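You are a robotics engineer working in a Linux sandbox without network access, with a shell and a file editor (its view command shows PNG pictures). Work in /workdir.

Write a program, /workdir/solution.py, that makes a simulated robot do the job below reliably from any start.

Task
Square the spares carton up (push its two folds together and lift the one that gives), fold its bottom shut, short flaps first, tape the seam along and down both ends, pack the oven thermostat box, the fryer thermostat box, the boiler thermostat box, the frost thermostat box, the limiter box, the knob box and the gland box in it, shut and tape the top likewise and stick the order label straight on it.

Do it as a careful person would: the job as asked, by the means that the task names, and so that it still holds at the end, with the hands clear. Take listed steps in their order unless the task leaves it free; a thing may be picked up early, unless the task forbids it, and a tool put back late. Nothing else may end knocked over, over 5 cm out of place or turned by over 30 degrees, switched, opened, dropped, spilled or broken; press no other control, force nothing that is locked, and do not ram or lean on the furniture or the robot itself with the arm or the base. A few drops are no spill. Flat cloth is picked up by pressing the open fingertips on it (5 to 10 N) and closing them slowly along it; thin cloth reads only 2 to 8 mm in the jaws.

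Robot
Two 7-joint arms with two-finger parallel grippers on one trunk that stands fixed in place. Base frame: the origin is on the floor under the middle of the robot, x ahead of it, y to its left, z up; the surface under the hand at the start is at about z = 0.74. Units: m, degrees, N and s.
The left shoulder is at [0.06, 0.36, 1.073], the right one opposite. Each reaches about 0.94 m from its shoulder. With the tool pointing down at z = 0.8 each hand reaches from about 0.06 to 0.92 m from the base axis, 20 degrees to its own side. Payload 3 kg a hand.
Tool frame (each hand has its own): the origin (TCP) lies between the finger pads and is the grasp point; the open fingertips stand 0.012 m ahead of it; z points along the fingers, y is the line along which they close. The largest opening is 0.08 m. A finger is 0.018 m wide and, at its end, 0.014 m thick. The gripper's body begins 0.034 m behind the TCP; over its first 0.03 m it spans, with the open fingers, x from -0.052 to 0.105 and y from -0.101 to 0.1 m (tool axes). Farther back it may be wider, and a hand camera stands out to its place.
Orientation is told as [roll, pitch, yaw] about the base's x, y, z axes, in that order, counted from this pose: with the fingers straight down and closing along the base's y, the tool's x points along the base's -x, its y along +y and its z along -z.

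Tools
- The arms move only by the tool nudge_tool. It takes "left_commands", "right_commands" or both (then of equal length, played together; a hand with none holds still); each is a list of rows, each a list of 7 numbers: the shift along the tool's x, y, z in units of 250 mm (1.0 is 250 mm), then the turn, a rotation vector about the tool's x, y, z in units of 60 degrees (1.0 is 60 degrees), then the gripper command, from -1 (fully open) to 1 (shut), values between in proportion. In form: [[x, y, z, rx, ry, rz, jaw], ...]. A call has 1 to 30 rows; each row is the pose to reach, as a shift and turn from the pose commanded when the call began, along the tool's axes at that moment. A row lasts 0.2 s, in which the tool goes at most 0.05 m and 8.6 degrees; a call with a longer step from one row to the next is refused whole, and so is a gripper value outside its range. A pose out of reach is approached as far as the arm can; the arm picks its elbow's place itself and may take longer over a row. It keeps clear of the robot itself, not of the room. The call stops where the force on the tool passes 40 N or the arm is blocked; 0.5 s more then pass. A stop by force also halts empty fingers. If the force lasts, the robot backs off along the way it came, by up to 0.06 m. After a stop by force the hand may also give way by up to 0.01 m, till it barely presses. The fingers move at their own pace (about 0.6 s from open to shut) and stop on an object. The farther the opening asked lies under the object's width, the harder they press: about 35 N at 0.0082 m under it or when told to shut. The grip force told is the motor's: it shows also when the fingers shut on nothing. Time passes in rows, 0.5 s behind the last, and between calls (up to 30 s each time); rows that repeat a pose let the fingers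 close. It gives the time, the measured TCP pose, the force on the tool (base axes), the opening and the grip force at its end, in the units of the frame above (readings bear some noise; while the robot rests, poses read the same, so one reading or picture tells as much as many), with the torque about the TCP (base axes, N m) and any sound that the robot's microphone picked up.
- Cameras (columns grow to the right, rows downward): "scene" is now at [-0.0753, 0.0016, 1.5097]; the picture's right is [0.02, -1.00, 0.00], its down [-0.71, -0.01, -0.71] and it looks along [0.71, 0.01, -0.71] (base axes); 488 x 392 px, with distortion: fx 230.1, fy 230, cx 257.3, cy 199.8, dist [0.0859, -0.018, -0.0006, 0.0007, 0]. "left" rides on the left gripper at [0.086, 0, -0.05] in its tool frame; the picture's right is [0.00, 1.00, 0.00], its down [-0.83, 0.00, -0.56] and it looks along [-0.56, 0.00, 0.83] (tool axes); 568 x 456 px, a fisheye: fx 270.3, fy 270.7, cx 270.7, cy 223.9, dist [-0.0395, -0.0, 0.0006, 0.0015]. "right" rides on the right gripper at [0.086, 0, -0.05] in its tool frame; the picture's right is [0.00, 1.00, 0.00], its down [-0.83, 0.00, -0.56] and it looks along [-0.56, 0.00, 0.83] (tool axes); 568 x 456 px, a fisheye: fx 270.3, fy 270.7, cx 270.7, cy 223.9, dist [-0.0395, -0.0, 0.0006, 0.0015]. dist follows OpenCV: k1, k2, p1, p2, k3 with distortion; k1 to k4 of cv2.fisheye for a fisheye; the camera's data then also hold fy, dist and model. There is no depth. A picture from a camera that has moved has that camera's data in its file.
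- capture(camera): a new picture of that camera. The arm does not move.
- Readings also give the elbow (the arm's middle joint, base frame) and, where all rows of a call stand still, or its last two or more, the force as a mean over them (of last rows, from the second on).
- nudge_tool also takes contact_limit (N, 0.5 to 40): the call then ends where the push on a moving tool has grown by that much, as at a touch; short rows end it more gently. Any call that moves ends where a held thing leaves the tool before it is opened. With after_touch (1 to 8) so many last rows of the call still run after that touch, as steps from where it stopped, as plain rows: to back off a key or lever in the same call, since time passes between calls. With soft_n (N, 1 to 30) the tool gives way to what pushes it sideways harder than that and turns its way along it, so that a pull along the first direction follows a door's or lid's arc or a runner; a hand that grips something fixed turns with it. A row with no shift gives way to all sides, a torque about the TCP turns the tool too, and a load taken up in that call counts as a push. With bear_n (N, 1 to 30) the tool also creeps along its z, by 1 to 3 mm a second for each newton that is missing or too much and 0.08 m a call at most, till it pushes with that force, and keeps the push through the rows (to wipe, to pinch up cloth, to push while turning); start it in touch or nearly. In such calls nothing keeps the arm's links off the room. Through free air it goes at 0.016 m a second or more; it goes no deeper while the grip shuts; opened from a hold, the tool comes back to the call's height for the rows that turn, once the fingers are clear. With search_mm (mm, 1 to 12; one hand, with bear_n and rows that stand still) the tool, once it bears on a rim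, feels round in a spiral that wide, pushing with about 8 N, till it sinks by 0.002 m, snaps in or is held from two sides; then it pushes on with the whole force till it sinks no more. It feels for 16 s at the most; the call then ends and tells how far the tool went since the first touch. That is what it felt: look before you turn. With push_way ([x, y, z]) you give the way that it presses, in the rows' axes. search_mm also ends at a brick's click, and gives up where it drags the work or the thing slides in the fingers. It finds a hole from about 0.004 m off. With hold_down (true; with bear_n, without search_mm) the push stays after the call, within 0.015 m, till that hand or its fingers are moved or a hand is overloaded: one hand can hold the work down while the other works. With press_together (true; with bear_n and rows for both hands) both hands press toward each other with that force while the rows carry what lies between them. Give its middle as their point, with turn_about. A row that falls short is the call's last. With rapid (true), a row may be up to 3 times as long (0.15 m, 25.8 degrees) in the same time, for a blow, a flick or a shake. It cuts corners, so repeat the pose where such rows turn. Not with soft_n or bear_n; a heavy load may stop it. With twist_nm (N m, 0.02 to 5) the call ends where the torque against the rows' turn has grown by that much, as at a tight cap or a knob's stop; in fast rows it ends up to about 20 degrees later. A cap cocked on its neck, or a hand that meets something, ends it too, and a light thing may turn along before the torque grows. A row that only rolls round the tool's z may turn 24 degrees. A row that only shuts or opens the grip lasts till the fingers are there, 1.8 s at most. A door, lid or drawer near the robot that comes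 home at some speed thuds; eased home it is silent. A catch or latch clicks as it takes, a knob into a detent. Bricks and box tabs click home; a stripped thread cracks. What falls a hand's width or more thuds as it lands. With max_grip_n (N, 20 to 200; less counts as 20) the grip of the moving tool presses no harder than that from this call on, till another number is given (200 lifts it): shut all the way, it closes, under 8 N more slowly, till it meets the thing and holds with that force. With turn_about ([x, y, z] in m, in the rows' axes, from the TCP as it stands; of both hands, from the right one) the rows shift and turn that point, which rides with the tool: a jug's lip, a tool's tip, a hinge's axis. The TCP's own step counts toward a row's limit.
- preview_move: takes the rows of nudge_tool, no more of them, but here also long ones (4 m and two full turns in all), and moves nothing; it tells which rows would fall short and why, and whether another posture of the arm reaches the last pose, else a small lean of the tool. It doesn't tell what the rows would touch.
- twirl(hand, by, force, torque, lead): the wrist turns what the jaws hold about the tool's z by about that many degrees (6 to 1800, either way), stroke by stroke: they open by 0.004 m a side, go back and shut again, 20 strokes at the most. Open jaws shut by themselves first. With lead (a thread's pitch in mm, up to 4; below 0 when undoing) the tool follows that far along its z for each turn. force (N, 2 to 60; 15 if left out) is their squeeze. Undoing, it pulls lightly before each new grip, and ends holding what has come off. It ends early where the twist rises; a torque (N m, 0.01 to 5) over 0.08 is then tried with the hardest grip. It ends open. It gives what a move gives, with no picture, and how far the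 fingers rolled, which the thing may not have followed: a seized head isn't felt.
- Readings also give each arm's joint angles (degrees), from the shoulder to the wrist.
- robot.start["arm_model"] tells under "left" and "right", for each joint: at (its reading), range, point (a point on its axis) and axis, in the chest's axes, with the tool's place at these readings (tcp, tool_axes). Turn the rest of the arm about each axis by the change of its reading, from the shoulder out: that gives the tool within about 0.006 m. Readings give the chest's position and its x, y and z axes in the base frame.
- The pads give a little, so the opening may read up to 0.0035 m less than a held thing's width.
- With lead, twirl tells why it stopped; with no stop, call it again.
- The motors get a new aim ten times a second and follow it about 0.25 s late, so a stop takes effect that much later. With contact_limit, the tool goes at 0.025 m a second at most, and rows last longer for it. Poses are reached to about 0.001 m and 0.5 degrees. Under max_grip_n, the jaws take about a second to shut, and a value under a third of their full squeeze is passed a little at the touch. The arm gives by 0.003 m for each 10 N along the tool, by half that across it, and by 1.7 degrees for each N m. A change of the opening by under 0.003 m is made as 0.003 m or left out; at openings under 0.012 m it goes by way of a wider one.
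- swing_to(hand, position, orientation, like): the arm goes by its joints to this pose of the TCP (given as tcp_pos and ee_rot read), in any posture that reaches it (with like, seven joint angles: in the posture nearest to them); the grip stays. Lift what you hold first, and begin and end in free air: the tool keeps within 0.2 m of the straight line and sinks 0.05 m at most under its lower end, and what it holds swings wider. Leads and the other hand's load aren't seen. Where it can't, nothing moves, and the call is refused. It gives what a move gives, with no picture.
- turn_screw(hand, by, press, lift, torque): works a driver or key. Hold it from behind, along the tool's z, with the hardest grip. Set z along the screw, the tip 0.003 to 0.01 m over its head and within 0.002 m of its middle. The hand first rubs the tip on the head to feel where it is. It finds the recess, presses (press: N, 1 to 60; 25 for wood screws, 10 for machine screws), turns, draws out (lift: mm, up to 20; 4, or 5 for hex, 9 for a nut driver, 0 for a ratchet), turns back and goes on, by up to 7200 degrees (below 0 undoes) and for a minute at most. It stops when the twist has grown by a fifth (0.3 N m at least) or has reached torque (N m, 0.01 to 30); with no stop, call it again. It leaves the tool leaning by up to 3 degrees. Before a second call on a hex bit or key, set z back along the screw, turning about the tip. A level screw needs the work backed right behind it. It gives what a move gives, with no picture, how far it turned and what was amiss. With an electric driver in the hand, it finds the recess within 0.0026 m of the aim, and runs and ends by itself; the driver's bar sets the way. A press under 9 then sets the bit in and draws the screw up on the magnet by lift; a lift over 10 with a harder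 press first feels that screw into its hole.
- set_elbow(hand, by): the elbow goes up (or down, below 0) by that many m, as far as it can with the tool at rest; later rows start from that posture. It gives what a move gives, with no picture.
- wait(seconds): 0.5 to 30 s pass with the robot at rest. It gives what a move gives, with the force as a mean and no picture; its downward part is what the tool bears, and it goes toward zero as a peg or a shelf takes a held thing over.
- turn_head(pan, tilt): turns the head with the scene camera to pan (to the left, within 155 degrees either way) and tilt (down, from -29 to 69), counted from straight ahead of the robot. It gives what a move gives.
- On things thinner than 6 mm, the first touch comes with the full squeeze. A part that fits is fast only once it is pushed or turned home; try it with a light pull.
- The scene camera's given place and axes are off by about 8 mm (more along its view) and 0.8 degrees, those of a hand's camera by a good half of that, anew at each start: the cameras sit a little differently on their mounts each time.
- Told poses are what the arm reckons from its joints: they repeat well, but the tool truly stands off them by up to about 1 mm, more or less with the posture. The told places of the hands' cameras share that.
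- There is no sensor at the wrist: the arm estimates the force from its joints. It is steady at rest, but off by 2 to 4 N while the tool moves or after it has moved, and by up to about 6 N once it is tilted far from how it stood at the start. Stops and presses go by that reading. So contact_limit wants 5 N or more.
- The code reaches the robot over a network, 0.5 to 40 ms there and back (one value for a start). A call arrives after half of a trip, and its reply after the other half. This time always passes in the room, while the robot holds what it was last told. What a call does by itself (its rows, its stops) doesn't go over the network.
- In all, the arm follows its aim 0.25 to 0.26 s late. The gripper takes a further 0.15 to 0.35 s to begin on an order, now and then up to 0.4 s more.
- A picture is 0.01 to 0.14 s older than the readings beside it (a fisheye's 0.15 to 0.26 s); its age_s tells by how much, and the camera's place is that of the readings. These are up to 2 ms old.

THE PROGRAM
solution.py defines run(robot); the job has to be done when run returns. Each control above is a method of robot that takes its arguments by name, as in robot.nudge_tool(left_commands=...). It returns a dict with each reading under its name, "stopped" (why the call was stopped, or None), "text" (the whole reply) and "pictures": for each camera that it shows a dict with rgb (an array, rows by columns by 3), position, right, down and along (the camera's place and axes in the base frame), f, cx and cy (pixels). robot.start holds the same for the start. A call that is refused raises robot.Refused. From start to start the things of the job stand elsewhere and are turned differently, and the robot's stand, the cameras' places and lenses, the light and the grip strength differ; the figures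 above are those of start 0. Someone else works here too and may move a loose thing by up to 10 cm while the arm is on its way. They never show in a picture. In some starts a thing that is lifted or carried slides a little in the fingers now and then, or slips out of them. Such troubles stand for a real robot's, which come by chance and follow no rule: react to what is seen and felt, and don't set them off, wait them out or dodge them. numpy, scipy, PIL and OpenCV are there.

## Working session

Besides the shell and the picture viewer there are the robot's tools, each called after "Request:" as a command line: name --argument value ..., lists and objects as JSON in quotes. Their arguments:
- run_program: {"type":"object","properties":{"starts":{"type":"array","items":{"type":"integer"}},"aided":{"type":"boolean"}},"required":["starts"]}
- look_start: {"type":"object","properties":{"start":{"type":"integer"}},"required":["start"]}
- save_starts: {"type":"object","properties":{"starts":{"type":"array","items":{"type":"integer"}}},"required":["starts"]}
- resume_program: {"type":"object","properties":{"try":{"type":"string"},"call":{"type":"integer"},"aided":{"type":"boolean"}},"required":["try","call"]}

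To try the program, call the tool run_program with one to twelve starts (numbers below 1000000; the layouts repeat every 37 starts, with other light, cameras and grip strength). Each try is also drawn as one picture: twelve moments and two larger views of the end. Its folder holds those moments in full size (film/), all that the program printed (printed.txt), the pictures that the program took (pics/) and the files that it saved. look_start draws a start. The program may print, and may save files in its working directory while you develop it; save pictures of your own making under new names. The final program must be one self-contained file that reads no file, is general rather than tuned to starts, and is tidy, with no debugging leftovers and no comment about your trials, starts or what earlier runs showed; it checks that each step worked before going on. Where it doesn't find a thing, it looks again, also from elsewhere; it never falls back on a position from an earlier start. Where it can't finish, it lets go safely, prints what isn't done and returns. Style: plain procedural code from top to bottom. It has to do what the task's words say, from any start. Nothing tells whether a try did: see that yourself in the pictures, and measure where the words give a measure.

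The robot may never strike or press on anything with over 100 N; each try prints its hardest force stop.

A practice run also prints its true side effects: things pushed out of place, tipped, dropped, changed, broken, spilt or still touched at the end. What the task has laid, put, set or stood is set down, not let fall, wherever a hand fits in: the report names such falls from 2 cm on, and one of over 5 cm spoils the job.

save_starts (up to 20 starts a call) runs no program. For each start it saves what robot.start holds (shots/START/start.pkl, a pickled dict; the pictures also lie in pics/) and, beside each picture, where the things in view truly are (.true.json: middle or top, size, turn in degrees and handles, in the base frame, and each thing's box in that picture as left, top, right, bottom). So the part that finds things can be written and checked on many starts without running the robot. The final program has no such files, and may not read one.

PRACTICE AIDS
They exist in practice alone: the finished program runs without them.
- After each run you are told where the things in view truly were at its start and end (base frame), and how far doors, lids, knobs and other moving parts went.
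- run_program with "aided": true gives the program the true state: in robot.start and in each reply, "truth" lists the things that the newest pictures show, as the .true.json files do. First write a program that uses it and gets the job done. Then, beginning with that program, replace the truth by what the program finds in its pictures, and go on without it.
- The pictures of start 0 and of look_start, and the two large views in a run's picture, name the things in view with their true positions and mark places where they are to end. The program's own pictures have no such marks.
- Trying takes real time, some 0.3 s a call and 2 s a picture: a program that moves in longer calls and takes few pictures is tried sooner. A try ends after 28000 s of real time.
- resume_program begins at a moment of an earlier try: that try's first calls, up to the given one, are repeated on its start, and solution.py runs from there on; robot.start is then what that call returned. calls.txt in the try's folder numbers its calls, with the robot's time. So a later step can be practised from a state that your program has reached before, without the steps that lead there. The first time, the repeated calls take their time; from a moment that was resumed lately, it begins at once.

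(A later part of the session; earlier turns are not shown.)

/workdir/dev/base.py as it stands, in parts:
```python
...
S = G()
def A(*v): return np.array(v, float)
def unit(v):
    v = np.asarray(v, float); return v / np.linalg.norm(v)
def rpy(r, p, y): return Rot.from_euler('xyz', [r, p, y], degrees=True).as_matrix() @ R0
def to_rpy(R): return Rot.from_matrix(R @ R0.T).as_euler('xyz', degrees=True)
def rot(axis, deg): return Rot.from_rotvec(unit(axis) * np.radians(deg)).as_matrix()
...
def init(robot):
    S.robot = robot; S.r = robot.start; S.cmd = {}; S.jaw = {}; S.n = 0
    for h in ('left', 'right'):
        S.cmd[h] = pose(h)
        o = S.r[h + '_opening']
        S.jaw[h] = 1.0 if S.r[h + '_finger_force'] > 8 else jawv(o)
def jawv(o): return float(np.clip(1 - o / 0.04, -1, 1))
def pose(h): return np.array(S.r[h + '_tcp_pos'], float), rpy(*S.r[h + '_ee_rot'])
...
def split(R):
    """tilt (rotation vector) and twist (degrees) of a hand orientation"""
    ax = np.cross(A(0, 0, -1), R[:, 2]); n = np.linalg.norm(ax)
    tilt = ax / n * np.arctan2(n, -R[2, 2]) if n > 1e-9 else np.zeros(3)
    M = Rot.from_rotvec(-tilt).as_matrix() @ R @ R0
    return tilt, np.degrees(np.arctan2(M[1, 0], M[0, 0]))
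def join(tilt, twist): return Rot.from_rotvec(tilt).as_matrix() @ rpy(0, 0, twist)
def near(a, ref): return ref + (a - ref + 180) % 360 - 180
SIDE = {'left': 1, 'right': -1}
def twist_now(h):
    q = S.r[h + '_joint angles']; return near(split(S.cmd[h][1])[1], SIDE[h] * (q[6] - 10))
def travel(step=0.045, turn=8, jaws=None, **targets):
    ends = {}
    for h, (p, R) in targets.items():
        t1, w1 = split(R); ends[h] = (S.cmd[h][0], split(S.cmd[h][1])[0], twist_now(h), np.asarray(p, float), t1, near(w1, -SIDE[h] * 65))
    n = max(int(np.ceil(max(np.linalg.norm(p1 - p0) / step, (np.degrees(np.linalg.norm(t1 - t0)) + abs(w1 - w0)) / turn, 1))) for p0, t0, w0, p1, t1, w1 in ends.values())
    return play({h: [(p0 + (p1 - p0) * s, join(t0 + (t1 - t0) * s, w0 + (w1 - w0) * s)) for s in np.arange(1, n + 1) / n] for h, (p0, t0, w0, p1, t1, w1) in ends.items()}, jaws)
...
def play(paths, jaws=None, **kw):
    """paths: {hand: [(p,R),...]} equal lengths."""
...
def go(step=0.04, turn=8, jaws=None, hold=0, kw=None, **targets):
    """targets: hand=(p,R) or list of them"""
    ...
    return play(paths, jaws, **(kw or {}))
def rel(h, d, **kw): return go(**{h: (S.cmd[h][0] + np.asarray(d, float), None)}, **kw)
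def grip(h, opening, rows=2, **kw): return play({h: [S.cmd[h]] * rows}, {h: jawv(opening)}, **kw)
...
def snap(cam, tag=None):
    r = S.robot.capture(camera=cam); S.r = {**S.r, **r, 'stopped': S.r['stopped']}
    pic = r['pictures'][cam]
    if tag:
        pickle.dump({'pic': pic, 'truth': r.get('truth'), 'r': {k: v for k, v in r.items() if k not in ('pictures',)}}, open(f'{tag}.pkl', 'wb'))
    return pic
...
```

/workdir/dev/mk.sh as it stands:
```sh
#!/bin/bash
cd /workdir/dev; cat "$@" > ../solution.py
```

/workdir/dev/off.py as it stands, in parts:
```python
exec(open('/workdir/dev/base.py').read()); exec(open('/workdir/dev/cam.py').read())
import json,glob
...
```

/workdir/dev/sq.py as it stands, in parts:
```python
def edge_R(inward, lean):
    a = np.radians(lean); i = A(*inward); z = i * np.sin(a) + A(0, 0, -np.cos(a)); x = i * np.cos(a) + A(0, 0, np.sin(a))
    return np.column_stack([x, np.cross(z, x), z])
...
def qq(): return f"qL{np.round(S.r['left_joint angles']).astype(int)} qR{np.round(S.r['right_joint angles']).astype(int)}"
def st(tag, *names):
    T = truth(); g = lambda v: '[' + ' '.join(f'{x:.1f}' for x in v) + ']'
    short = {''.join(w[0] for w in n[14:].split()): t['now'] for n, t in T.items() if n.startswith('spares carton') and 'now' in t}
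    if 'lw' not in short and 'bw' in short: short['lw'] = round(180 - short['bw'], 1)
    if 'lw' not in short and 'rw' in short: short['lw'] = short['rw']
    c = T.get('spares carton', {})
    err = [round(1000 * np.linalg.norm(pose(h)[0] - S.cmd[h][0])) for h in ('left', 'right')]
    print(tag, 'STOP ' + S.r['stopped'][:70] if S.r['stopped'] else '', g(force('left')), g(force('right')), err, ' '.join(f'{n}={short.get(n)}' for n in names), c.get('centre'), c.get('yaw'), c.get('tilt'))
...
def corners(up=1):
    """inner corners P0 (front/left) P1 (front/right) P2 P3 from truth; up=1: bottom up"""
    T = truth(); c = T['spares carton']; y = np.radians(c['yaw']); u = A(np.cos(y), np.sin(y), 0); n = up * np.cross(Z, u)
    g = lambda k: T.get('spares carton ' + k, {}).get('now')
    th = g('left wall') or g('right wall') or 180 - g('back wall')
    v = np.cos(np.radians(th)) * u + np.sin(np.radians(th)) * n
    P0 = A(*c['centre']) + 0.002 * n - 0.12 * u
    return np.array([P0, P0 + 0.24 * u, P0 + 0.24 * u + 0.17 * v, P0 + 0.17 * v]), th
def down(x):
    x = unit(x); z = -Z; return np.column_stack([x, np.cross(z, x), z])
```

View /workdir/view/a.png

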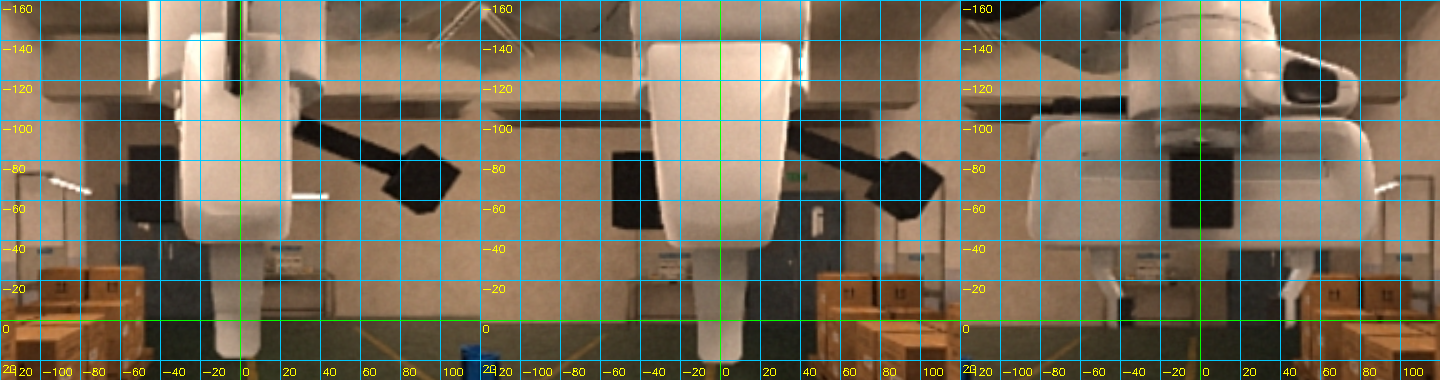

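```bash
cd /workdir/dev
cat > s4.py <<'E'
ALL = ('lw', 'lbf', 'rbf', 'fbf', 'bbf')
def run(robot):
    init(robot); D = rpy(0, 0, 0); snap('scene'); st('start', *ALL); print(qq())
    P, th = corners(); c = P.mean(0); H = 0.9265; c[2] = H; print(c)
    def at(a, o, dA=0.052, r=0.03, back=0.0):
        out = {}
        for h in ('left', 'right'):
            inn = A(0, -SIDE[h], 0); s, k = np.sin(np.radians(a)), np.cos(np.radians(a))
            R = edge_R(inn, 72) @ rot(Z, -35 * SIDE[h]); e = R[:, 1] * np.sign(R[2, 1]); assert e[0] < 0
            p = c - 0.004 * Z - (0.12 + back) * inn + r * (s * inn + k * Z) + 0.004 * (-k * inn + s * Z) + A(dA - 0.085, 0, 0)
            out[h] = (p + (o / 2 + 0.014) * e + 0.009 * R[:, 0] - 0.012 * R[:, 2], R)
        return out
    def seq(L): return {h: [x[h] for x in L] for h in ('left', 'right')}
    travel(**at(40, 0.08, back=0.04), jaws={'left': -1, 'right': -1}); print(qq())
    go(**seq([at(a, 0.08) for a in (40, 60, 75, 94)]), step=0.006, hold=1); snap('scene'); st('held', *ALL)
    for os in ((0.076, 0.072, 0.068, 0.064, 0.06), (0.056, 0.052, 0.048, 0.044, 0.04), (0.036, 0.032, 0.028, 0.024, 0.024)):
        play(seq([at(94, o) for o in os]), {h: [jawv(o) for o in os] for h in ('left', 'right')}); snap('scene'); st(f'o{os[-1]}', *ALL); print(S.r['left_opening'], S.r['left_finger_force'])
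    snap('left'); snap('right')
    os = (0.028, 0.032, 0.036, 0.04, 0.044, 0.048, 0.052)
    play(seq([at(92, o) for o in os]), {h: [jawv(o) for o in os] for h in ('left', 'right')}); snap('scene'); st('open', *ALL)
    go(**at(88, 0.052, back=0.06), step=0.01); snap('scene'); st('out', *ALL)
E
./mk.sh base.py sq.py s4.py; tail -3 ../runs/025_start5/calls.txt; python3 - <<'E'
exec(open('/workdir/dev/base.py').read()); exec(open('/workdir/dev/sq.py').read())
for h in SIDE:
    R = edge_R(A(0,-SIDE[h],0), 72) @ rot(Z, -35 * SIDE[h]); print(R[:,1]*np.sign(R[2,1]), R[:,0])
E
```

```text
48 87.6 s nudge_tool
49 87.7 s capture
50 103.2 s wait
[-0.81915204 -0.17724487  0.54550361] [ 0.57357644 -0.2531319   0.77905989]
[-0.81915204  0.17724487  0.54550361] [0.57357644 0.2531319  0.77905989]
```

Request:
resume_program --try "025_start5" --call 50 --aided true

```text
start 5: the program ran to its end; ended at 129 s after 18 calls; force stops 0; side effects: sp carton left bottom is still touched; picture: runs/030_start5/film.png
truly, at the start (base frame, m): spares carton middle [0.635, 0.07, 0.742], turned -90.0 degrees; oven thermostat box middle [0.53, 0.245, 0.76], turned -113.0 degrees; spares carton inside top [0.59, 0.07, 0.828], turned -90.0 degrees; fryer thermostat box middle [0.645, 0.265, 0.76], turned -93.0 degrees; boiler thermostat box middle [0.841, 0.105, 0.76], turned 126.0 degrees; frost thermostat box middle [0.593, 0.42, 0.76], turned 90.0 degrees; limiter box middle [0.909, 0.337, 0.758], turned 97.0 degrees; knob box middle [0.897, 0.27, 0.761], turned -177.0 degrees; gland box middle [0.822, 0.192, 0.755], turned 82.0 degrees; order label middle [0.675, -0.485, 0.815], turned -90.0 degrees; spares carton back bottom flap middle [0.541, -0.1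, 0.752], turned to 0.0 degrees (shut 90.0, open 0.0); spares carton back wall middle [0.635, -0.1, 0.752], turned to 178.0 degrees (shut 90.0, open 0.0); spares carton front bottom flap middle [0.541, 0.07, 0.742], turned to 0.0 degrees (shut 90.0, open 0.0); spares carton back top flap middle [0.729, -0.1, 0.752], turned to 0.0 degrees (shut 90.0, open 0.0); red tape gun middle [0.654, -0.325, 0.769], turned 0.0 degrees; spares carton left bottom flap middle [0.545, 0.105, 0.749], turned to 0.0 degrees (shut 90.0, open 0.0)
truly, at the end (base frame, m): spares carton middle [0.568, 0.031, 0.882], turned -89.0 degrees; oven thermostat box middle [0.53, 0.245, 0.76], turned -113.0 degrees; spares carton inside top [0.655, 0.033, 0.926], turned -89.0 degrees; fryer thermostat box middle [0.645, 0.265, 0.76], turned -93.0 degrees; frost thermostat box middle [0.593, 0.42, 0.76], turned 90.0 degrees; limiter box middle [0.909, 0.337, 0.758], turned 97.0 degrees; knob box middle [0.897, 0.27, 0.761], turned -177.0 degrees; gland box middle [0.822, 0.192, 0.755], turned 82.0 degrees; order label middle [0.675, -0.485, 0.815], turned -90.0 degrees; spares carton left bottom flap middle [0.654, 0.115, 0.94], turned to 68.5 degrees (shut 90.0, open 0.0); spares carton right bottom flap middle [0.656, -0.053, 0.958], turned to 53.7 degrees (shut 90.0, open 0.0); spares carton right wall middle [0.656, -0.091, 0.887], turned to 89.3 degrees (shut 90.0, open 0.0); spares carton front bottom flap middle [0.572, 0.035, 0.975], turned to 4.7 degrees (shut 90.0, open 0.0); spares carton left wall middle [0.654, 0.152, 0.876], turned to 89.3 degrees (shut 90.0, open 0.0); spares carton right top flap middle [0.656, -0.096, 0.797], turned to -0.0 degrees (shut 90.0, open 0.0); spares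 carton back bottom flap middle [0.742, 0.034, 0.975], turned to -0.5 degrees (shut 90.0, open 0.0)
truly, parts that move: spares carton back bottom flap turns from 90 (shut) to 0 (open) degrees: 0 at the start, -0.5 to 0 on the way, -0.5 at the end; spares carton back wall turns from 90 (shut) to 0 (open) degrees: 178 at the start, 178 to 178 on the way, 178 at the end; spares carton front bottom flap turns from 90 (shut) to 0 (open) degrees: 0 at the start, 0 to 17.7 on the way, 4.7 at the end; spares carton back top flap turns from 90 (shut) to 0 (open) degrees: 0 at the start, 0 to 0 on the way, 0 at the end; spares carton left bottom flap turns from 90 (shut) to 0 (open) degrees: 0 at the start, 0 to 85.5 on the way, 68.5 at the end; spares carton right bottom flap turns from 90 (shut) to 0 (open) degrees: 50.7 at the start, 50.7 to 84.5 on the way, 53.7 at the end; spares carton right wall turns from 90 (shut) to 0 (open) degrees: 89.5 at the start, 89 to 89.7 on the way, 89.3 at the end; spares carton left wall turns from 90 (shut) to 0 (open) degrees: 89.5 at the start, 89 to 89.7 on the way, 89.3 at the end
start  [-2.7 -3.3 -1.0] [-4.6 0.9 -1.0] [0, 0] lw=89.5 lbf=49.4 rbf=50.7 fbf=0.0 bbf=-0.5 [0.549, 0.022, 0.876] -90.0 90
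qL[  1  26   1 115  80  74  41] qR[ -6  27  15 115  80  66  42]
[0.63599676 0.02125824 0.9265    ]
qL[ -78   98   84  134  -41   39 -209] qR[ -72   93   83  134  -38   31 -209]
held  [-2.0 4.5 8.0] [-4.1 -5.2 5.3] [5, 4] lw=89.4 lbf=81.0 rbf=80.1 fbf=0.6 bbf=-0.5 [0.551, 0.021, 0.876] -90.0 90
o0.06  [-3.4 1.1 7.5] [-4.8 -1.5 4.7] [3, 2] lw=89.5 lbf=83.5 rbf=83.2 fbf=4.6 bbf=-0.5 [0.551, 0.021, 0.876] -90.0 90
0.0596 0.1
o0.04  [-2.7 -4.0 8.1] [-4.9 1.1 5.8] [3, 2] lw=89.0 lbf=84.9 rbf=82.9 fbf=16.2 bbf=-0.5 [0.557, 0.022, 0.876] -89.0 90
0.0414 2.4
o0.024  [-4.4 -2.0 8.1] [-7.0 1.4 5.1] [4, 3] lw=89.7 lbf=82.5 rbf=83.4 fbf=17.7 bbf=-0.5 [0.57, 0.022, 0.876] -89.0 90
0.0248 2.3
open  [-3.3 -0.1 1.3] [-3.8 -0.4 0.2] [1, 1] lw=89.5 lbf=85.5 rbf=84.4 fbf=6.0 bbf=-0.5 [0.571, 0.022, 0.876] -89.0 90
!! left hand out of reach, approached as far as the arm can: row 5 (row 5: joint 2, 7 at its end (1 is at the shoulder); short by 0.01 m and 1.0 degrees)
out  [-2.4 -1.9 0.6] [-4.6 0.9 -2.1] [0, 0] lw=89.3 lbf=68.5 rbf=53.7 fbf=4.7 bbf=None [0.568, 0.031, 0.882] -89.0 90
```

```bash
cd /workdir; python3 dev/lp.py 2.5 3 s-6: s:170,110,350,250
```

```text
/workdir/runs/030_start5/ 6 (700, 1350, 3)
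```

View /workdir/view/a.png

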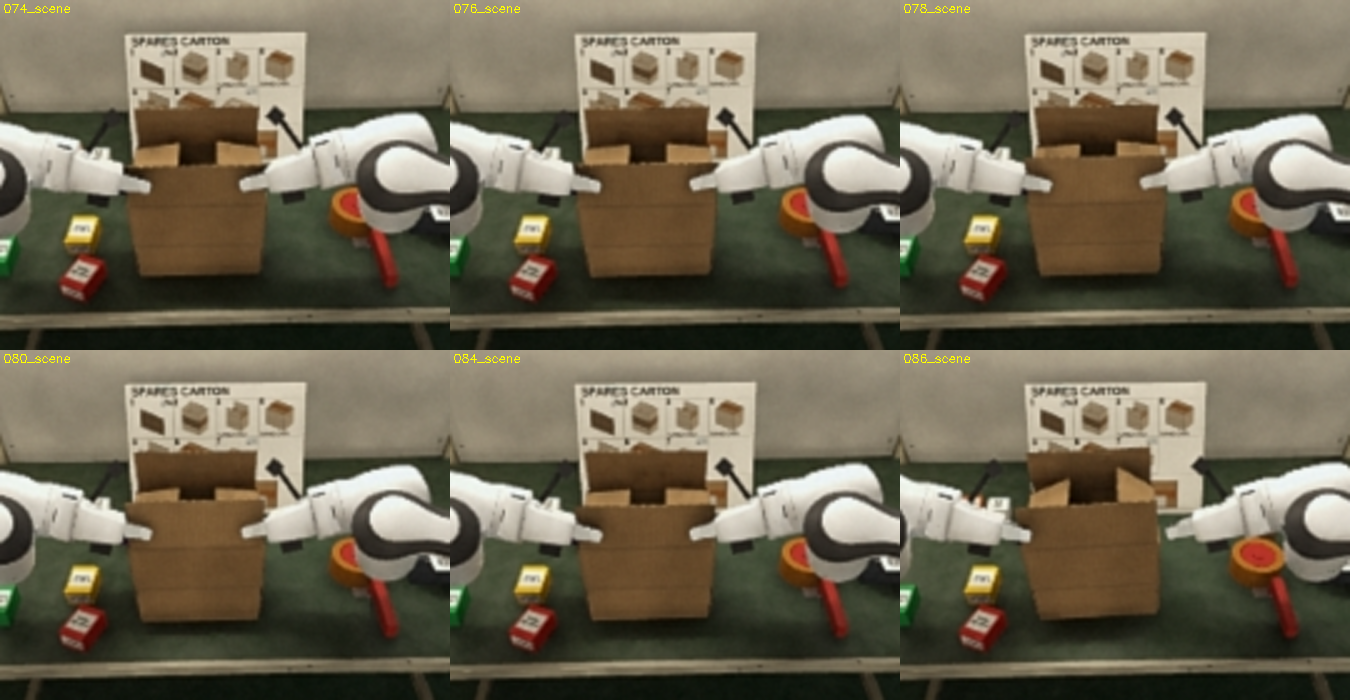

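```bash
cd /workdir/dev; python3 - <<'E'
s=open('s4.py').read()
s=s.replace("travel(**at(40, 0.08, back=0.04), jaws={'left': -1, 'right': -1})","go(**at(40, 0.08, back=0.04), jaws={'left': -1, 'right': -1})")
s=s.replace("(40, 60, 75, 94)]), step=0.006, hold=1); snap('scene'); st('held', *ALL)","(40, 60, 75, 94, 110)]), step=0.006, hold=1); snap('scene'); st('held', *ALL)")
s=s.replace("at(94, o)","at(110, o)").replace("at(92, o)","at(100, o)").replace("    snap('left'); snap('right')\n","")
open('s4.py','w').write(s)
E
./mk.sh base.py sq.py s4.py
```

```text
(no output)
```

Request:
resume_program --try "025_start5" --call 50 --aided true

```text
start 5: the program ran to its end; ended at 117 s after 14 calls; force stops 0; side effects: none; picture: runs/031_start5/film.png
truly, at the start (base frame, m): spares carton middle [0.635, 0.07, 0.742], turned -90.0 degrees; oven thermostat box middle [0.53, 0.245, 0.76], turned -113.0 degrees; spares carton inside top [0.59, 0.07, 0.828], turned -90.0 degrees; fryer thermostat box middle [0.645, 0.265, 0.76], turned -93.0 degrees; boiler thermostat box middle [0.841, 0.105, 0.76], turned 126.0 degrees; frost thermostat box middle [0.593, 0.42, 0.76], turned 90.0 degrees; limiter box middle [0.909, 0.337, 0.758], turned 97.0 degrees; knob box middle [0.897, 0.27, 0.761], turned -177.0 degrees; gland box middle [0.822, 0.192, 0.755], turned 82.0 degrees; order label middle [0.675, -0.485, 0.815], turned -90.0 degrees; spares carton back bottom flap middle [0.541, -0.1, 0.752], turned to 0.0 degrees (shut 90.0, open 0.0); spares carton back wall middle [0.635, -0.1, 0.752], turned to 178.0 degrees (shut 90.0, open 0.0); spares carton front bottom flap middle [0.541, 0.07, 0.742], turned to 0.0 degrees (shut 90.0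, open 0.0); spares carton back top flap middle [0.729, -0.1, 0.752], turned to 0.0 degrees (shut 90.0, open 0.0); red tape gun middle [0.654, -0.325, 0.769], turned 0.0 degrees; spares carton left bottom flap middle [0.545, 0.105, 0.749], turned to 0.0 degrees (shut 90.0, open 0.0)
truly, at the end (base frame, m): spares carton middle [0.561, 0.0, 0.876], turned -90.0 degrees; oven thermostat box middle [0.53, 0.245, 0.76], turned -113.0 degrees; spares carton inside top [0.647, 0.0, 0.921], turned -90.0 degrees; fryer thermostat box middle [0.645, 0.265, 0.76], turned -93.0 degrees; boiler thermostat box middle [0.841, 0.105, 0.76], turned 126.0 degrees; frost thermostat box middle [0.593, 0.42, 0.76], turned 90.0 degrees; limiter box middle [0.909, 0.337, 0.758], turned 97.0 degrees; knob box middle [0.897, 0.27, 0.761], turned -177.0 degrees; gland box middle [0.822, 0.192, 0.755], turned 82.0 degrees; order label middle [0.675, -0.485, 0.815], turned -90.0 degrees; spares carton right bottom flap middle [0.648, -0.079, 0.932], turned to 78.4 degrees (shut 90.0, open 0.0); spares carton right wall middle [0.648, -0.121, 0.876], turned to 90.2 degrees (shut 90.0, open 0.0); spares carton left bottom flap middle [0.647, 0.081, 0.934], turned to 75.1 degrees (shut 90.0, open 0.0); spares carton left wall middle [0.647, 0.123, 0.876], turned to 90.2 degrees (shut 90.0, open 0.0); spares carton front bottom flap middle [0.568, 0.0, 0.97], turned to 10.4 degrees (shut 90.0, open 0.0); spares carton right top flap middle [0.648, -0.121, 0.787], turned to -0.0 degrees (shut 90.0, open 0.0)
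truly, parts that move: spares carton back bottom flap turns from 90 (shut) to 0 (open) degrees: 0 at the start, -0.5 to 0 on the way, -0.5 at the end; spares carton back wall turns from 90 (shut) to 0 (open) degrees: 178 at the start, 178 to 178 on the way, 178 at the end; spares carton front bottom flap turns from 90 (shut) to 0 (open) degrees: 0 at the start, 0 to 33.9 on the way, 10.4 at the end; spares carton back top flap turns from 90 (shut) to 0 (open) degrees: 0 at the start, 0 to 0 on the way, 0 at the end; spares carton left bottom flap turns from 90 (shut) to 0 (open) degrees: 0 at the start, 0 to 96.1 on the way, 75.1 at the end; spares carton right bottom flap turns from 90 (shut) to 0 (open) degrees: 50.7 at the start, 50.7 to 97 on the way, 78.4 at the end; spares carton right wall turns from 90 (shut) to 0 (open) degrees: 89.5 at the start, 89.5 to 90.2 on the way, 90.2 at the end; spares carton left wall turns from 90 (shut) to 0 (open) degrees: 89.5 at the start, 89.5 to 90.2 on the way, 90.2 at the end
start  [-2.7 -3.3 -1.0] [-4.6 0.9 -1.0] [0, 0] lw=89.5 lbf=49.4 rbf=50.7 fbf=0.0 bbf=-0.5 [0.549, 0.022, 0.876] -90.0 90
qL[  1  26   1 115  80  74  41] qR[ -6  27  15 115  80  66  42]
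[0.63599676 0.02125824 0.9265    ]
qL[  2  12   1 130  80  75  75] qR[ -6  12  15 130  83  68  76]
held  [-2.9 3.3 10.6] [-4.2 -4.7 12.1] [5, 5] lw=89.7 lbf=95.1 rbf=96.2 fbf=1.0 bbf=-0.5 [0.551, 0.022, 0.876] -90.0 90
o0.06  [-6.6 2.2 9.8] [-3.9 -3.4 10.0] [5, 5] lw=89.5 lbf=96.1 rbf=97.0 fbf=4.7 bbf=-0.5 [0.551, 0.022, 0.876] -90.0 90
0.0596 0.0
o0.04  [-5.9 0.0 9.3] [-4.8 -1.6 11.0] [5, 5] lw=89.7 lbf=96.0 rbf=96.7 fbf=21.0 bbf=-0.5 [0.556, 0.022, 0.876] -90.0 90
0.0411 1.4
o0.024  [-4.1 -0.4 9.3] [-6.3 0.2 10.4] [5, 6] lw=89.7 lbf=95.4 rbf=96.1 fbf=33.9 bbf=-0.5 [0.563, 0.022, 0.876] -90.0 90
0.0248 2.2
open  [-2.9 -3.2 1.9] [-4.1 -0.7 3.2] [1, 1] lw=89.5 lbf=93.1 rbf=95.3 fbf=14.2 bbf=-0.5 [0.563, 0.022, 0.876] -90.0 90
out  [-2.6 -3.0 -2.0] [-4.8 0.7 -1.5] [1, 0] lw=90.2 lbf=75.1 rbf=78.4 fbf=10.4 bbf=None [0.561, 0.0, 0.876] -90.0 90
```

```bash
cd /workdir/dev; cat > s4.py <<'E'
ALL = ('lw', 'lbf', 'rbf', 'fbf', 'bbf')
def run(robot):
    init(robot); D = rpy(0, 0, 0); snap('scene'); st('start', *ALL)
    P, th = corners(); c = P.mean(0); H = 0.9265; c[2] = H; print(c)
    def at(a, o, roll=35, dA=0.054, r=0.032, back=0.0):
        out = {}
        for h in ('left', 'right'):
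            inn = A(0, -SIDE[h], 0); s, k = np.sin(np.radians(a)), np.cos(np.radians(a))
            R = edge_R(inn, 72) @ rot(Z, -roll * SIDE[h]); e = R[:, 1] * np.sign(R[2, 1]); assert e[0] < 0
            p = c - 0.004 * Z - (0.12 + back) * inn + r * (s * inn + k * Z) + 0.004 * (-k * inn + s * Z) + A(dA - 0.085, 0, 0)
            out[h] = (p + (o / 2 + 0.014) * e + 0.009 * R[:, 0] - 0.012 * R[:, 2], R)
        return out
    def seq(L): return {h: [x[h] for x in L] for h in ('left', 'right')}
    go(**at(40, 0.08, back=0.04), jaws={'left': -1, 'right': -1})
    go(**seq([at(a, 0.08) for a in (40, 60, 75, 94, 108)]), step=0.006, hold=1); snap('scene'); st('held', *ALL)
    def curl(o0, r0, o1, r1, n, a=108):
        k = np.arange(1, n + 1) / n; j = [jawv(o0 + (o1 - o0) * s) for s in np.minimum(k + 1 / n, 1)]
        play(seq([at(a, o0 + (o1 - o0) * s, r0 + (r1 - r0) * s) for s in k]), {'left': j, 'right': j}); snap('scene'); st(f'o{o1} r{r1}', *ALL); print(S.r['left_opening'], S.r['left_finger_force'])
    curl(0.08, 35, 0.068, 60, 6); curl(0.068, 60, 0.044, 62, 7); curl(0.044, 62, 0.016, 64, 8); print(qq())
    curl(0.016, 64, 0.08, 45, 12, 96)
    go(**at(66, 0.08, 45), step=0.01); snap('scene'); st('lift', *ALL)
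    go(**at(66, 0.08, 45, back=0.06), step=0.01); snap('scene'); st('out', *ALL)
E
./mk.sh base.py sq.py s4.py
```

```text
(no output)
```

Request:
resume_program --try "025_start5" --call 50 --aided true

```text
start 5: the program ran to its end; ended at 121 s after 16 calls; force stops 0; side effects: none; picture: runs/032_start5/film.png
truly, at the start (base frame, m): spares carton middle [0.635, 0.07, 0.742], turned -90.0 degrees; oven thermostat box middle [0.53, 0.245, 0.76], turned -113.0 degrees; spares carton inside top [0.59, 0.07, 0.828], turned -90.0 degrees; fryer thermostat box middle [0.645, 0.265, 0.76], turned -93.0 degrees; boiler thermostat box middle [0.841, 0.105, 0.76], turned 126.0 degrees; frost thermostat box middle [0.593, 0.42, 0.76], turned 90.0 degrees; limiter box middle [0.909, 0.337, 0.758], turned 97.0 degrees; knob box middle [0.897, 0.27, 0.761], turned -177.0 degrees; gland box middle [0.822, 0.192, 0.755], turned 82.0 degrees; order label middle [0.675, -0.485, 0.815], turned -90.0 degrees; spares carton back bottom flap middle [0.541, -0.1, 0.752], turned to 0.0 degrees (shut 90.0, open 0.0); spares carton back wall middle [0.635, -0.1, 0.752], turned to 178.0 degrees (shut 90.0, open 0.0); spares carton front bottom flap middle [0.541, 0.07, 0.742], turned to 0.0 degrees (shut 90.0, open 0.0); spares carton back top flap middle [0.729, -0.1, 0.752], turned to 0.0 degrees (shut 90.0, open 0.0); red tape gun middle [0.654, -0.325, 0.769], turned 0.0 degrees; spares carton left bottom flap middle [0.545, 0.105, 0.749], turned to 0.0 degrees (shut 90.0, open 0.0)
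truly, at the end (base frame, m): spares carton middle [0.555, 0.021, 0.876], turned -89.0 degrees; oven thermostat box middle [0.53, 0.245, 0.76], turned -113.0 degrees; spares carton inside top [0.642, 0.022, 0.921], turned -89.0 degrees; fryer thermostat box middle [0.645, 0.265, 0.76], turned -93.0 degrees; boiler thermostat box middle [0.841, 0.105, 0.76], turned 126.0 degrees; frost thermostat box middle [0.593, 0.42, 0.76], turned 90.0 degrees; knob box middle [0.897, 0.27, 0.761], turned -177.0 degrees; gland box middle [0.822, 0.192, 0.755], turned 82.0 degrees; order label middle [0.675, -0.485, 0.815], turned -90.0 degrees; spares carton left bottom flap middle [0.641, 0.101, 0.928], turned to 83.7 degrees (shut 90.0, open 0.0); spares carton right bottom flap middle [0.643, -0.057, 0.928], turned to 83.2 degrees (shut 90.0, open 0.0); spares carton left wall middle [0.641, 0.144, 0.876], turned to 89.8 degrees (shut 90.0, open 0.0); spares carton right wall middle [0.644, -0.1, 0.876], turned to 89.8 degrees (shut 90.0, open 0.0); spares carton front bottom flap middle [0.572, 0.021, 0.967], turned to 22.3 degrees (shut 90.0, open 0.0); spares carton left top flap middle [0.641, 0.144, 0.787], turned to 0.0 degrees (shut 90.0, open 0.0); spares carton right top flap middle [0.644, -0.1, 0.787], turned to -0.0 degrees (shut 90.0, open 0.0)
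truly, parts that move: spares carton back bottom flap turns from 90 (shut) to 0 (open) degrees: 0 at the start, -0.5 to 0 on the way, -0.5 at the end; spares carton back wall turns from 90 (shut) to 0 (open) degrees: 178 at the start, 90.2 to 178 on the way, 90.2 at the end; spares carton front bottom flap turns from 90 (shut) to 0 (open) degrees: 0 at the start, 0 to 63.2 on the way, 22.3 at the end; spares carton back top flap turns from 90 (shut) to 0 (open) degrees: 0 at the start, 0 to 0 on the way, 0 at the end; spares carton left bottom flap turns from 90 (shut) to 0 (open) degrees: 0 at the start, 0 to 93.5 on the way, 83.7 at the end; spares carton right bottom flap turns from 90 (shut) to 0 (open) degrees: 50.7 at the start, 50.7 to 95.8 on the way, 83.2 at the end; spares carton right wall turns from 90 (shut) to 0 (open) degrees: 89.5 at the start, 89.2 to 89.8 on the way, 89.8 at the end; spares carton left wall turns from 90 (shut) to 0 (open) degrees: 89.5 at the start, 89.2 to 89.8 on the way, 89.8 at the end
start  [-2.7 -3.3 -1.0] [-4.6 0.9 -1.0] [0, 0] lw=89.5 lbf=49.4 rbf=50.7 fbf=0.0 bbf=-0.5 [0.549, 0.022, 0.876] -90.0 90
[0.63599676 0.02125824 0.9265    ]
held  [-1.6 8.5 12.3] [-4.8 -8.9 11.5] [8, 6] lw=89.5 lbf=92.5 rbf=95.8 fbf=1.9 bbf=-0.5 [0.551, 0.022, 0.876] -90.0 90
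o0.068 r60  [-5.0 12.5 8.3] [-5.5 -11.2 10.7] [9, 8] lw=89.5 lbf=93.5 rbf=94.1 fbf=26.4 bbf=-0.5 [0.553, 0.022, 0.876] -90.0 90
0.0662 0.0
o0.044 r62  [-3.8 5.5 12.4] [-6.0 -4.1 14.3] [6, 6] lw=89.5 lbf=92.9 rbf=93.1 fbf=39.2 bbf=-0.5 [0.554, 0.021, 0.876] -90.0 90
0.0429 0.0
o0.016 r64  [-3.4 -3.1 11.8] [-4.9 0.3 14.0] [7, 7] lw=89.3 lbf=91.9 rbf=91.8 fbf=63.2 bbf=-0.5 [0.556, 0.021, 0.876] -89.0 90
0.0152 0.0
qL[  7  22   1 120  84  70 103] qR[ -2  24  17 119  84  62 104]
o0.08 r45  [-0.8 5.2 2.4] [-5.4 -5.1 2.2] [4, 3] lw=89.2 lbf=89.1 rbf=92.0 fbf=21.6 bbf=-0.5 [0.555, 0.021, 0.876] -89.0 90
0.0795 0.1
lift  [-2.9 -1.8 -0.2] [-4.3 1.0 -2.7] [1, 1] lw=89.8 lbf=83.7 rbf=83.2 fbf=22.3 bbf=-0.5 [0.555, 0.021, 0.876] -89.0 90
out  [-2.3 -2.1 -2.3] [-3.3 0.2 -2.2] [1, 1] lw=89.8 lbf=83.7 rbf=83.2 fbf=22.3 bbf=-0.5 [0.555, 0.021, 0.876] -89.0 90
```

```bash
cd /workdir/dev
python3 - <<'E'
s=open('base.py').read()
s=s.replace("def travel(step=0.045, turn=8, jaws=None, **targets):","def travel(step=0.045, turn=8, jaws=None, tw=None, **targets):")
s=s.replace("near(w1, -SIDE[h] * 65))\n    n = max","near(w1, -SIDE[h] * 65 if tw is None else tw[h]))\n    n = max")
open('base.py','w').write(s)
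E
cat > s5.py <<'E'
ALL = ('lw', 'lbf', 'rbf', 'fbf', 'bbf')
def run(robot):
    init(robot); D = rpy(0, 0, 0); snap('scene')
    P, th = corners(); c = P.mean(0); u = unit(P[1] - P[0]); n = np.cross(Z, u)
    go(left=(S.cmd['left'][0] + A(0, 0.05, 0.12), None), right=(S.cmd['right'][0] + A(0, -0.08, 0.1), None)); print(qq(), split(S.cmd['left'][1]), split(S.cmd['right'][1]))
    g = (P[2] + P[3]) / 2 + 0.002 * n; g[2] = 0.995; R = down(-u); print(to_rpy(R))
    go(left=(g + 0.07 * Z, R), jaws={'left': jawv(0.05)}); print(qq()); go(left=(g, R), step=0.02); grip('left', -0.01, 2, max_grip_n=20)
    T = rot(Z, 90 - np.degrees(np.arctan2(n[1], n[0]))); g2 = A(0.60, 0.02, c[2]) + T @ (g - c)
    go(left=[(g + 0.004 * Z, R), (g2 + 0.004 * Z, T @ R), (g2, T @ R)], step=0.01, turn=3)
    grip('left', 0.05, 2); rel('left', (0, 0, 0.07)); snap('scene'); st('free', *ALL); print(qq())
    P, th = corners(); c = P.mean(0); c[2] = 0.9265; print(c)
    def at(a, r=0.045, lean=72, back=0, up=0):
        out = {}
        for h in ('left', 'right'):
            inn = A(0, -SIDE[h], 0); b = a[h == 'right']; s, k = np.sin(np.radians(b)), np.cos(np.radians(b)); R = edge_R(inn, lean)
            rr = r - 0.006 * s
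            e = c - (0.085 + back) * inn + rr * (s * inn + k * Z) + 0.004 * (-k * inn + s * Z) + up * Z
            out[h] = (e - R @ A(0.009 if b < 90 - lean else -0.009, 0, 0.012), R)
        return out
    def seq(L): return {h: [x[h] for x in L] for h in ('left', 'right')}
    go(left=(A(0.6, 0.2, 1.08), D)); go(**at((0, 20), back=0.04, up=0.1), jaws={'left': jawv(0.06), 'right': jawv(0.06)}); print(qq())
    go(**at((0, 20), back=0.02)); go(**at((0, 20)), step=0.008); snap('scene'); st('touch', *ALL)
    for L in (((5, 35), (15, 50)), ((30, 62), (50, 75)), ((75, 88), (95, 95))):
        go(**seq([at(a) for a in L]), step=0.005, hold=1); snap('scene'); st(f'fold', *ALL)
    go(**seq([at((a, a)) for a in range(80, 10, -15)]), step=0.012); go(**at((20, 20), back=0.06, up=0.1)); snap('scene'); st(f'back', *ALL)
    P, th = corners(); c = P.mean(0); c[2] = 0.9305; print(c)
    travel(left=(c + A(-0.09, 0, 0.12), D), right=(A(0.612, -0.342, 0.95), D), jaws={'left': -1, 'right': jawv(0.06)}); print(qq())
    for z, op in ((0.055, 0.08), (0.035, 0.065), (0.02, 0.05), (0.006, 0.04)):
        go(left=(c + A(-0.09, 0, z), D), jaws={'left': jawv(op)}, step=0.008, hold=1); snap('scene'); st(f'z{z}', *ALL)
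    go(right=(A(0.612, -0.342, 0.769), D), step=0.02, hold=1)
    grip('right', -0.01, 4, max_grip_n=200)
    go(right=(A(0.612, -0.342, 1.0), D), step=0.02); snap('scene'); st('gun', *ALL)
E
./mk.sh base.py sq.py s5.py; tail -1 ../runs/032_start5/calls.txt
```

```text
66 120.6 s capture
```

Request:
resume_program --try "032_start5" --call 66 --aided true

```text
start 5: the program crashed; ended at 127 s after 7 calls; force stops 0; side effects: none; picture: runs/033_start5/film.png
truly, at the start (base frame, m): spares carton middle [0.635, 0.07, 0.742], turned -90.0 degrees; oven thermostat box middle [0.53, 0.245, 0.76], turned -113.0 degrees; spares carton inside top [0.59, 0.07, 0.828], turned -90.0 degrees; fryer thermostat box middle [0.645, 0.265, 0.76], turned -93.0 degrees; boiler thermostat box middle [0.841, 0.105, 0.76], turned 126.0 degrees; frost thermostat box middle [0.593, 0.42, 0.76], turned 90.0 degrees; limiter box middle [0.909, 0.337, 0.758], turned 97.0 degrees; knob box middle [0.897, 0.27, 0.761], turned -177.0 degrees; gland box middle [0.822, 0.192, 0.755], turned 82.0 degrees; order label middle [0.675, -0.485, 0.815], turned -90.0 degrees; spares carton back bottom flap middle [0.541, -0.1, 0.752], turned to 0.0 degrees (shut 90.0, open 0.0); spares carton back wall middle [0.635, -0.1, 0.752], turned to 178.0 degrees (shut 90.0, open 0.0); spares carton front bottom flap middle [0.541, 0.07, 0.742], turned to 0.0 degrees (shut 90.0, open 0.0); spares carton back top flap middle [0.729, -0.1, 0.752], turned to 0.0 degrees (shut 90.0, open 0.0); red tape gun middle [0.654, -0.325, 0.769], turned 0.0 degrees; spares carton left bottom flap middle [0.545, 0.105, 0.749], turned to 0.0 degrees (shut 90.0, open 0.0)
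truly, at the end (base frame, m): spares carton middle [0.555, 0.021, 0.876], turned -89.0 degrees; oven thermostat box middle [0.53, 0.245, 0.76], turned -113.0 degrees; spares carton inside top [0.642, 0.022, 0.921], turned -89.0 degrees; fryer thermostat box middle [0.645, 0.265, 0.76], turned -93.0 degrees; boiler thermostat box middle [0.841, 0.105, 0.76], turned 126.0 degrees; frost thermostat box middle [0.593, 0.42, 0.76], turned 90.0 degrees; limiter box middle [0.909, 0.337, 0.758], turned 97.0 degrees; knob box middle [0.897, 0.27, 0.761], turned -177.0 degrees; gland box middle [0.822, 0.192, 0.755], turned 82.0 degrees; order label middle [0.675, -0.485, 0.815], turned -90.0 degrees; spares carton left bottom flap middle [0.641, 0.101, 0.928], turned to 83.7 degrees (shut 90.0, open 0.0); spares carton front bottom flap middle [0.572, 0.021, 0.967], turned to 22.3 degrees (shut 90.0, open 0.0); spares carton left wall middle [0.641, 0.144, 0.876], turned to 89.8 degrees (shut 90.0, open 0.0); spares carton right bottom flap middle [0.643, -0.057, 0.928], turned to 83.2 degrees (shut 90.0, open 0.0); spares carton right wall middle [0.644, -0.1, 0.876], turned to 89.8 degrees (shut 90.0, open 0.0); spares carton back bottom flap middle [0.729, 0.023, 0.97], turned to -0.5 degrees (shut 90.0, open 0.0)
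truly, parts that move: spares carton back bottom flap turns from 90 (shut) to 0 (open) degrees: 0 at the start, -0.5 to 0 on the way, -0.5 at the end; spares carton back wall turns from 90 (shut) to 0 (open) degrees: 178 at the start, 90.2 to 178 on the way, 90.2 at the end; spares carton front bottom flap turns from 90 (shut) to 0 (open) degrees: 0 at the start, 0 to 63.2 on the way, 22.3 at the end; spares carton back top flap turns from 90 (shut) to 0 (open) degrees: 0 at the start, 0 to 0 on the way, 0 at the end; spares carton left bottom flap turns from 90 (shut) to 0 (open) degrees: 0 at the start, 0 to 93.5 on the way, 83.7 at the end; spares carton right bottom flap turns from 90 (shut) to 0 (open) degrees: 50.7 at the start, 50.7 to 95.8 on the way, 83.2 at the end; spares carton right wall turns from 90 (shut) to 0 (open) degrees: 89.5 at the start, 89.2 to 89.8 on the way, 89.8 at the end; spares carton left wall turns from 90 (shut) to 0 (open) degrees: 89.5 at the start, 89.2 to 89.8 on the way, 89.8 at the end
qL[ -1   1  -5 126  72  84  98] qR[-13   3   9 127  73  81  96] (array([-1.25832784,  0.00315178,  0.        ]), np.float64(134.73420633368212)) (array([ 1.25483288e+00, -9.46526603e-04,  0.00000000e+00]), np.float64(-135.07583195603198))
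[  0.   0. -89.]
!! left hand out of reach, approached as far as the arm can: row 4 (row 4: joint 7 at its end (1 is at the shoulder); short by 0.011 m and 6.0 degrees)
qL[  4  -2   0 129  78  62 119] qR[-13   3   9 127  73  81  96]
!! left hand out of reach, approached as far as the arm can: row 1 (row 1: joint 7 at its end (1 is at the shoulder); short by 0.015 m and 8.0 degrees)
!! left hand out of reach, approached as far as the arm can: row 1 (row 1: joint 7 at its end (1 is at the shoulder); short by 0.005 m and 3.0 degrees)
Traceback (most recent call last):
  File "solution.py", line 165, in run
    go(left=[(g + 0.004 * Z, R), (g2 + 0.004 * Z, T @ R), (g2, T @ R)], step=0.01, turn=3)
    ~~^^^^^^^^^^^^^^^^^^^^^^^^^^^^^^^^^^^^^^^^^^^^^^^^^^^^^^^^^^^^^^^^^^^^^^^^^^^^^^^^^^^^
  File "solution.py", line 91, in go
    return play(paths, jaws, **(kw or {}))
  File "solution.py", line 72, in play
    S.r = S.robot.nudge_tool(**args, **kw)
          ~~~~~~~~~~~~~~~~~~^^^^^^^^^^^^^^
Refused: row 1 steps farther than a row can; nothing moved
```

```bash
cd /workdir/dev; python3 - <<'E'
s=open('base.py').read()
a=s.index("def twist_now(h):"); b=s.index("def rel(h, d, **kw)")
new='''def between(h, a, b):
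    """start, span and size of the way from pose a to pose b"""
    (t0, w0), (t1, w1) = split(a[1]), split(b[1]); w0, w1 = near(w0, -20 * SIDE[h]), near(w1, -20 * SIDE[h])
    way = lambda s: (a[0] + (b[0] - a[0]) * s, join(t0 + (t1 - t0) * s, w0 + (w1 - w0) * s))
    return way, np.linalg.norm(b[0] - a[0]), np.degrees(np.linalg.norm(t1 - t0)) + abs(w1 - w0)
def play(paths, jaws=None, **kw):
    """paths: {hand: [(p,R),...]} equal lengths."""
    jaws = jaws or {}
    n = len(next(iter(paths.values())))
    size = 20 if any(np.linalg.norm(Rot.from_matrix(S.cmd[h][1].T @ R).as_rotvec()) > 2.6 for h in paths for p, R in paths[h]) else 30
    for i in range(0, n, size):
        args = {}
        for h, path in paths.items():
            p0, Rc = S.cmd[h]; rows = []
            for k, (p, R) in enumerate(path[i:i + size]):
                j = jaws.get(h, S.jaw[h]); j = j[i + k] if isinstance(j, list) else j
                rows.append([*map(float, Rc.T @ (p - p0) / 0.25), *map(float, np.degrees(Rot.from_matrix(Rc.T @ R).as_rotvec()) / 60), float(j)])
            args[h + '_commands'] = rows; S.jaw[h] = rows[-1][6]
        S.r = S.robot.nudge_tool(**args, **kw); lost = False
        for l in S.r['text'].split('\\n'):
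            if 'out of reach' in l or 'short by' in l: print('!!', l[:200]); lost = True
        for h, path in paths.items():
            end = path[i:i + size][-1]
            S.cmd[h] = pose(h) if (S.r['stopped'] or (lost and h + ' hand out' in S.r['text']) or 'bear_n' in kw or 'soft_n' in kw) else end
        if S.r['stopped']: print('!! STOP', S.r['stopped'][:90])
        if S.r['stopped'] or lost: return False
    return True
def go(step=0.04, turn=8, jaws=None, hold=0, kw=None, **targets):
    """targets: hand=(p,R) or list of them"""
    T = {h: (t if isinstance(t, list) else [t]) for h, t in targets.items()}
    cur = {h: S.cmd[h] for h in T}; paths = {h: [] for h in T}
    for k in range(len(next(iter(T.values())))):
        nxt = {h: (np.asarray(T[h][k][0], float), cur[h][1] if T[h][k][1] is None else T[h][k][1]) for h in T}
        ways = {h: between(h, cur[h], nxt[h]) for h in T}
        n = max(int(np.ceil(max(d / step, a / turn, 1) - 1e-6)) for w, d, a in ways.values())
        for h in T: paths[h] += [ways[h][0](i / n) for i in range(1, n + 1)]
        cur = nxt
    for h in T: paths[h] += [cur[h]] * hold
    return play(paths, jaws, **(kw or {}))
travel = go
'''
open('base.py','w').write(s[:a]+new+s[b:])
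E
./mk.sh base.py sq.py s5.py
```

```text
(no output)
```

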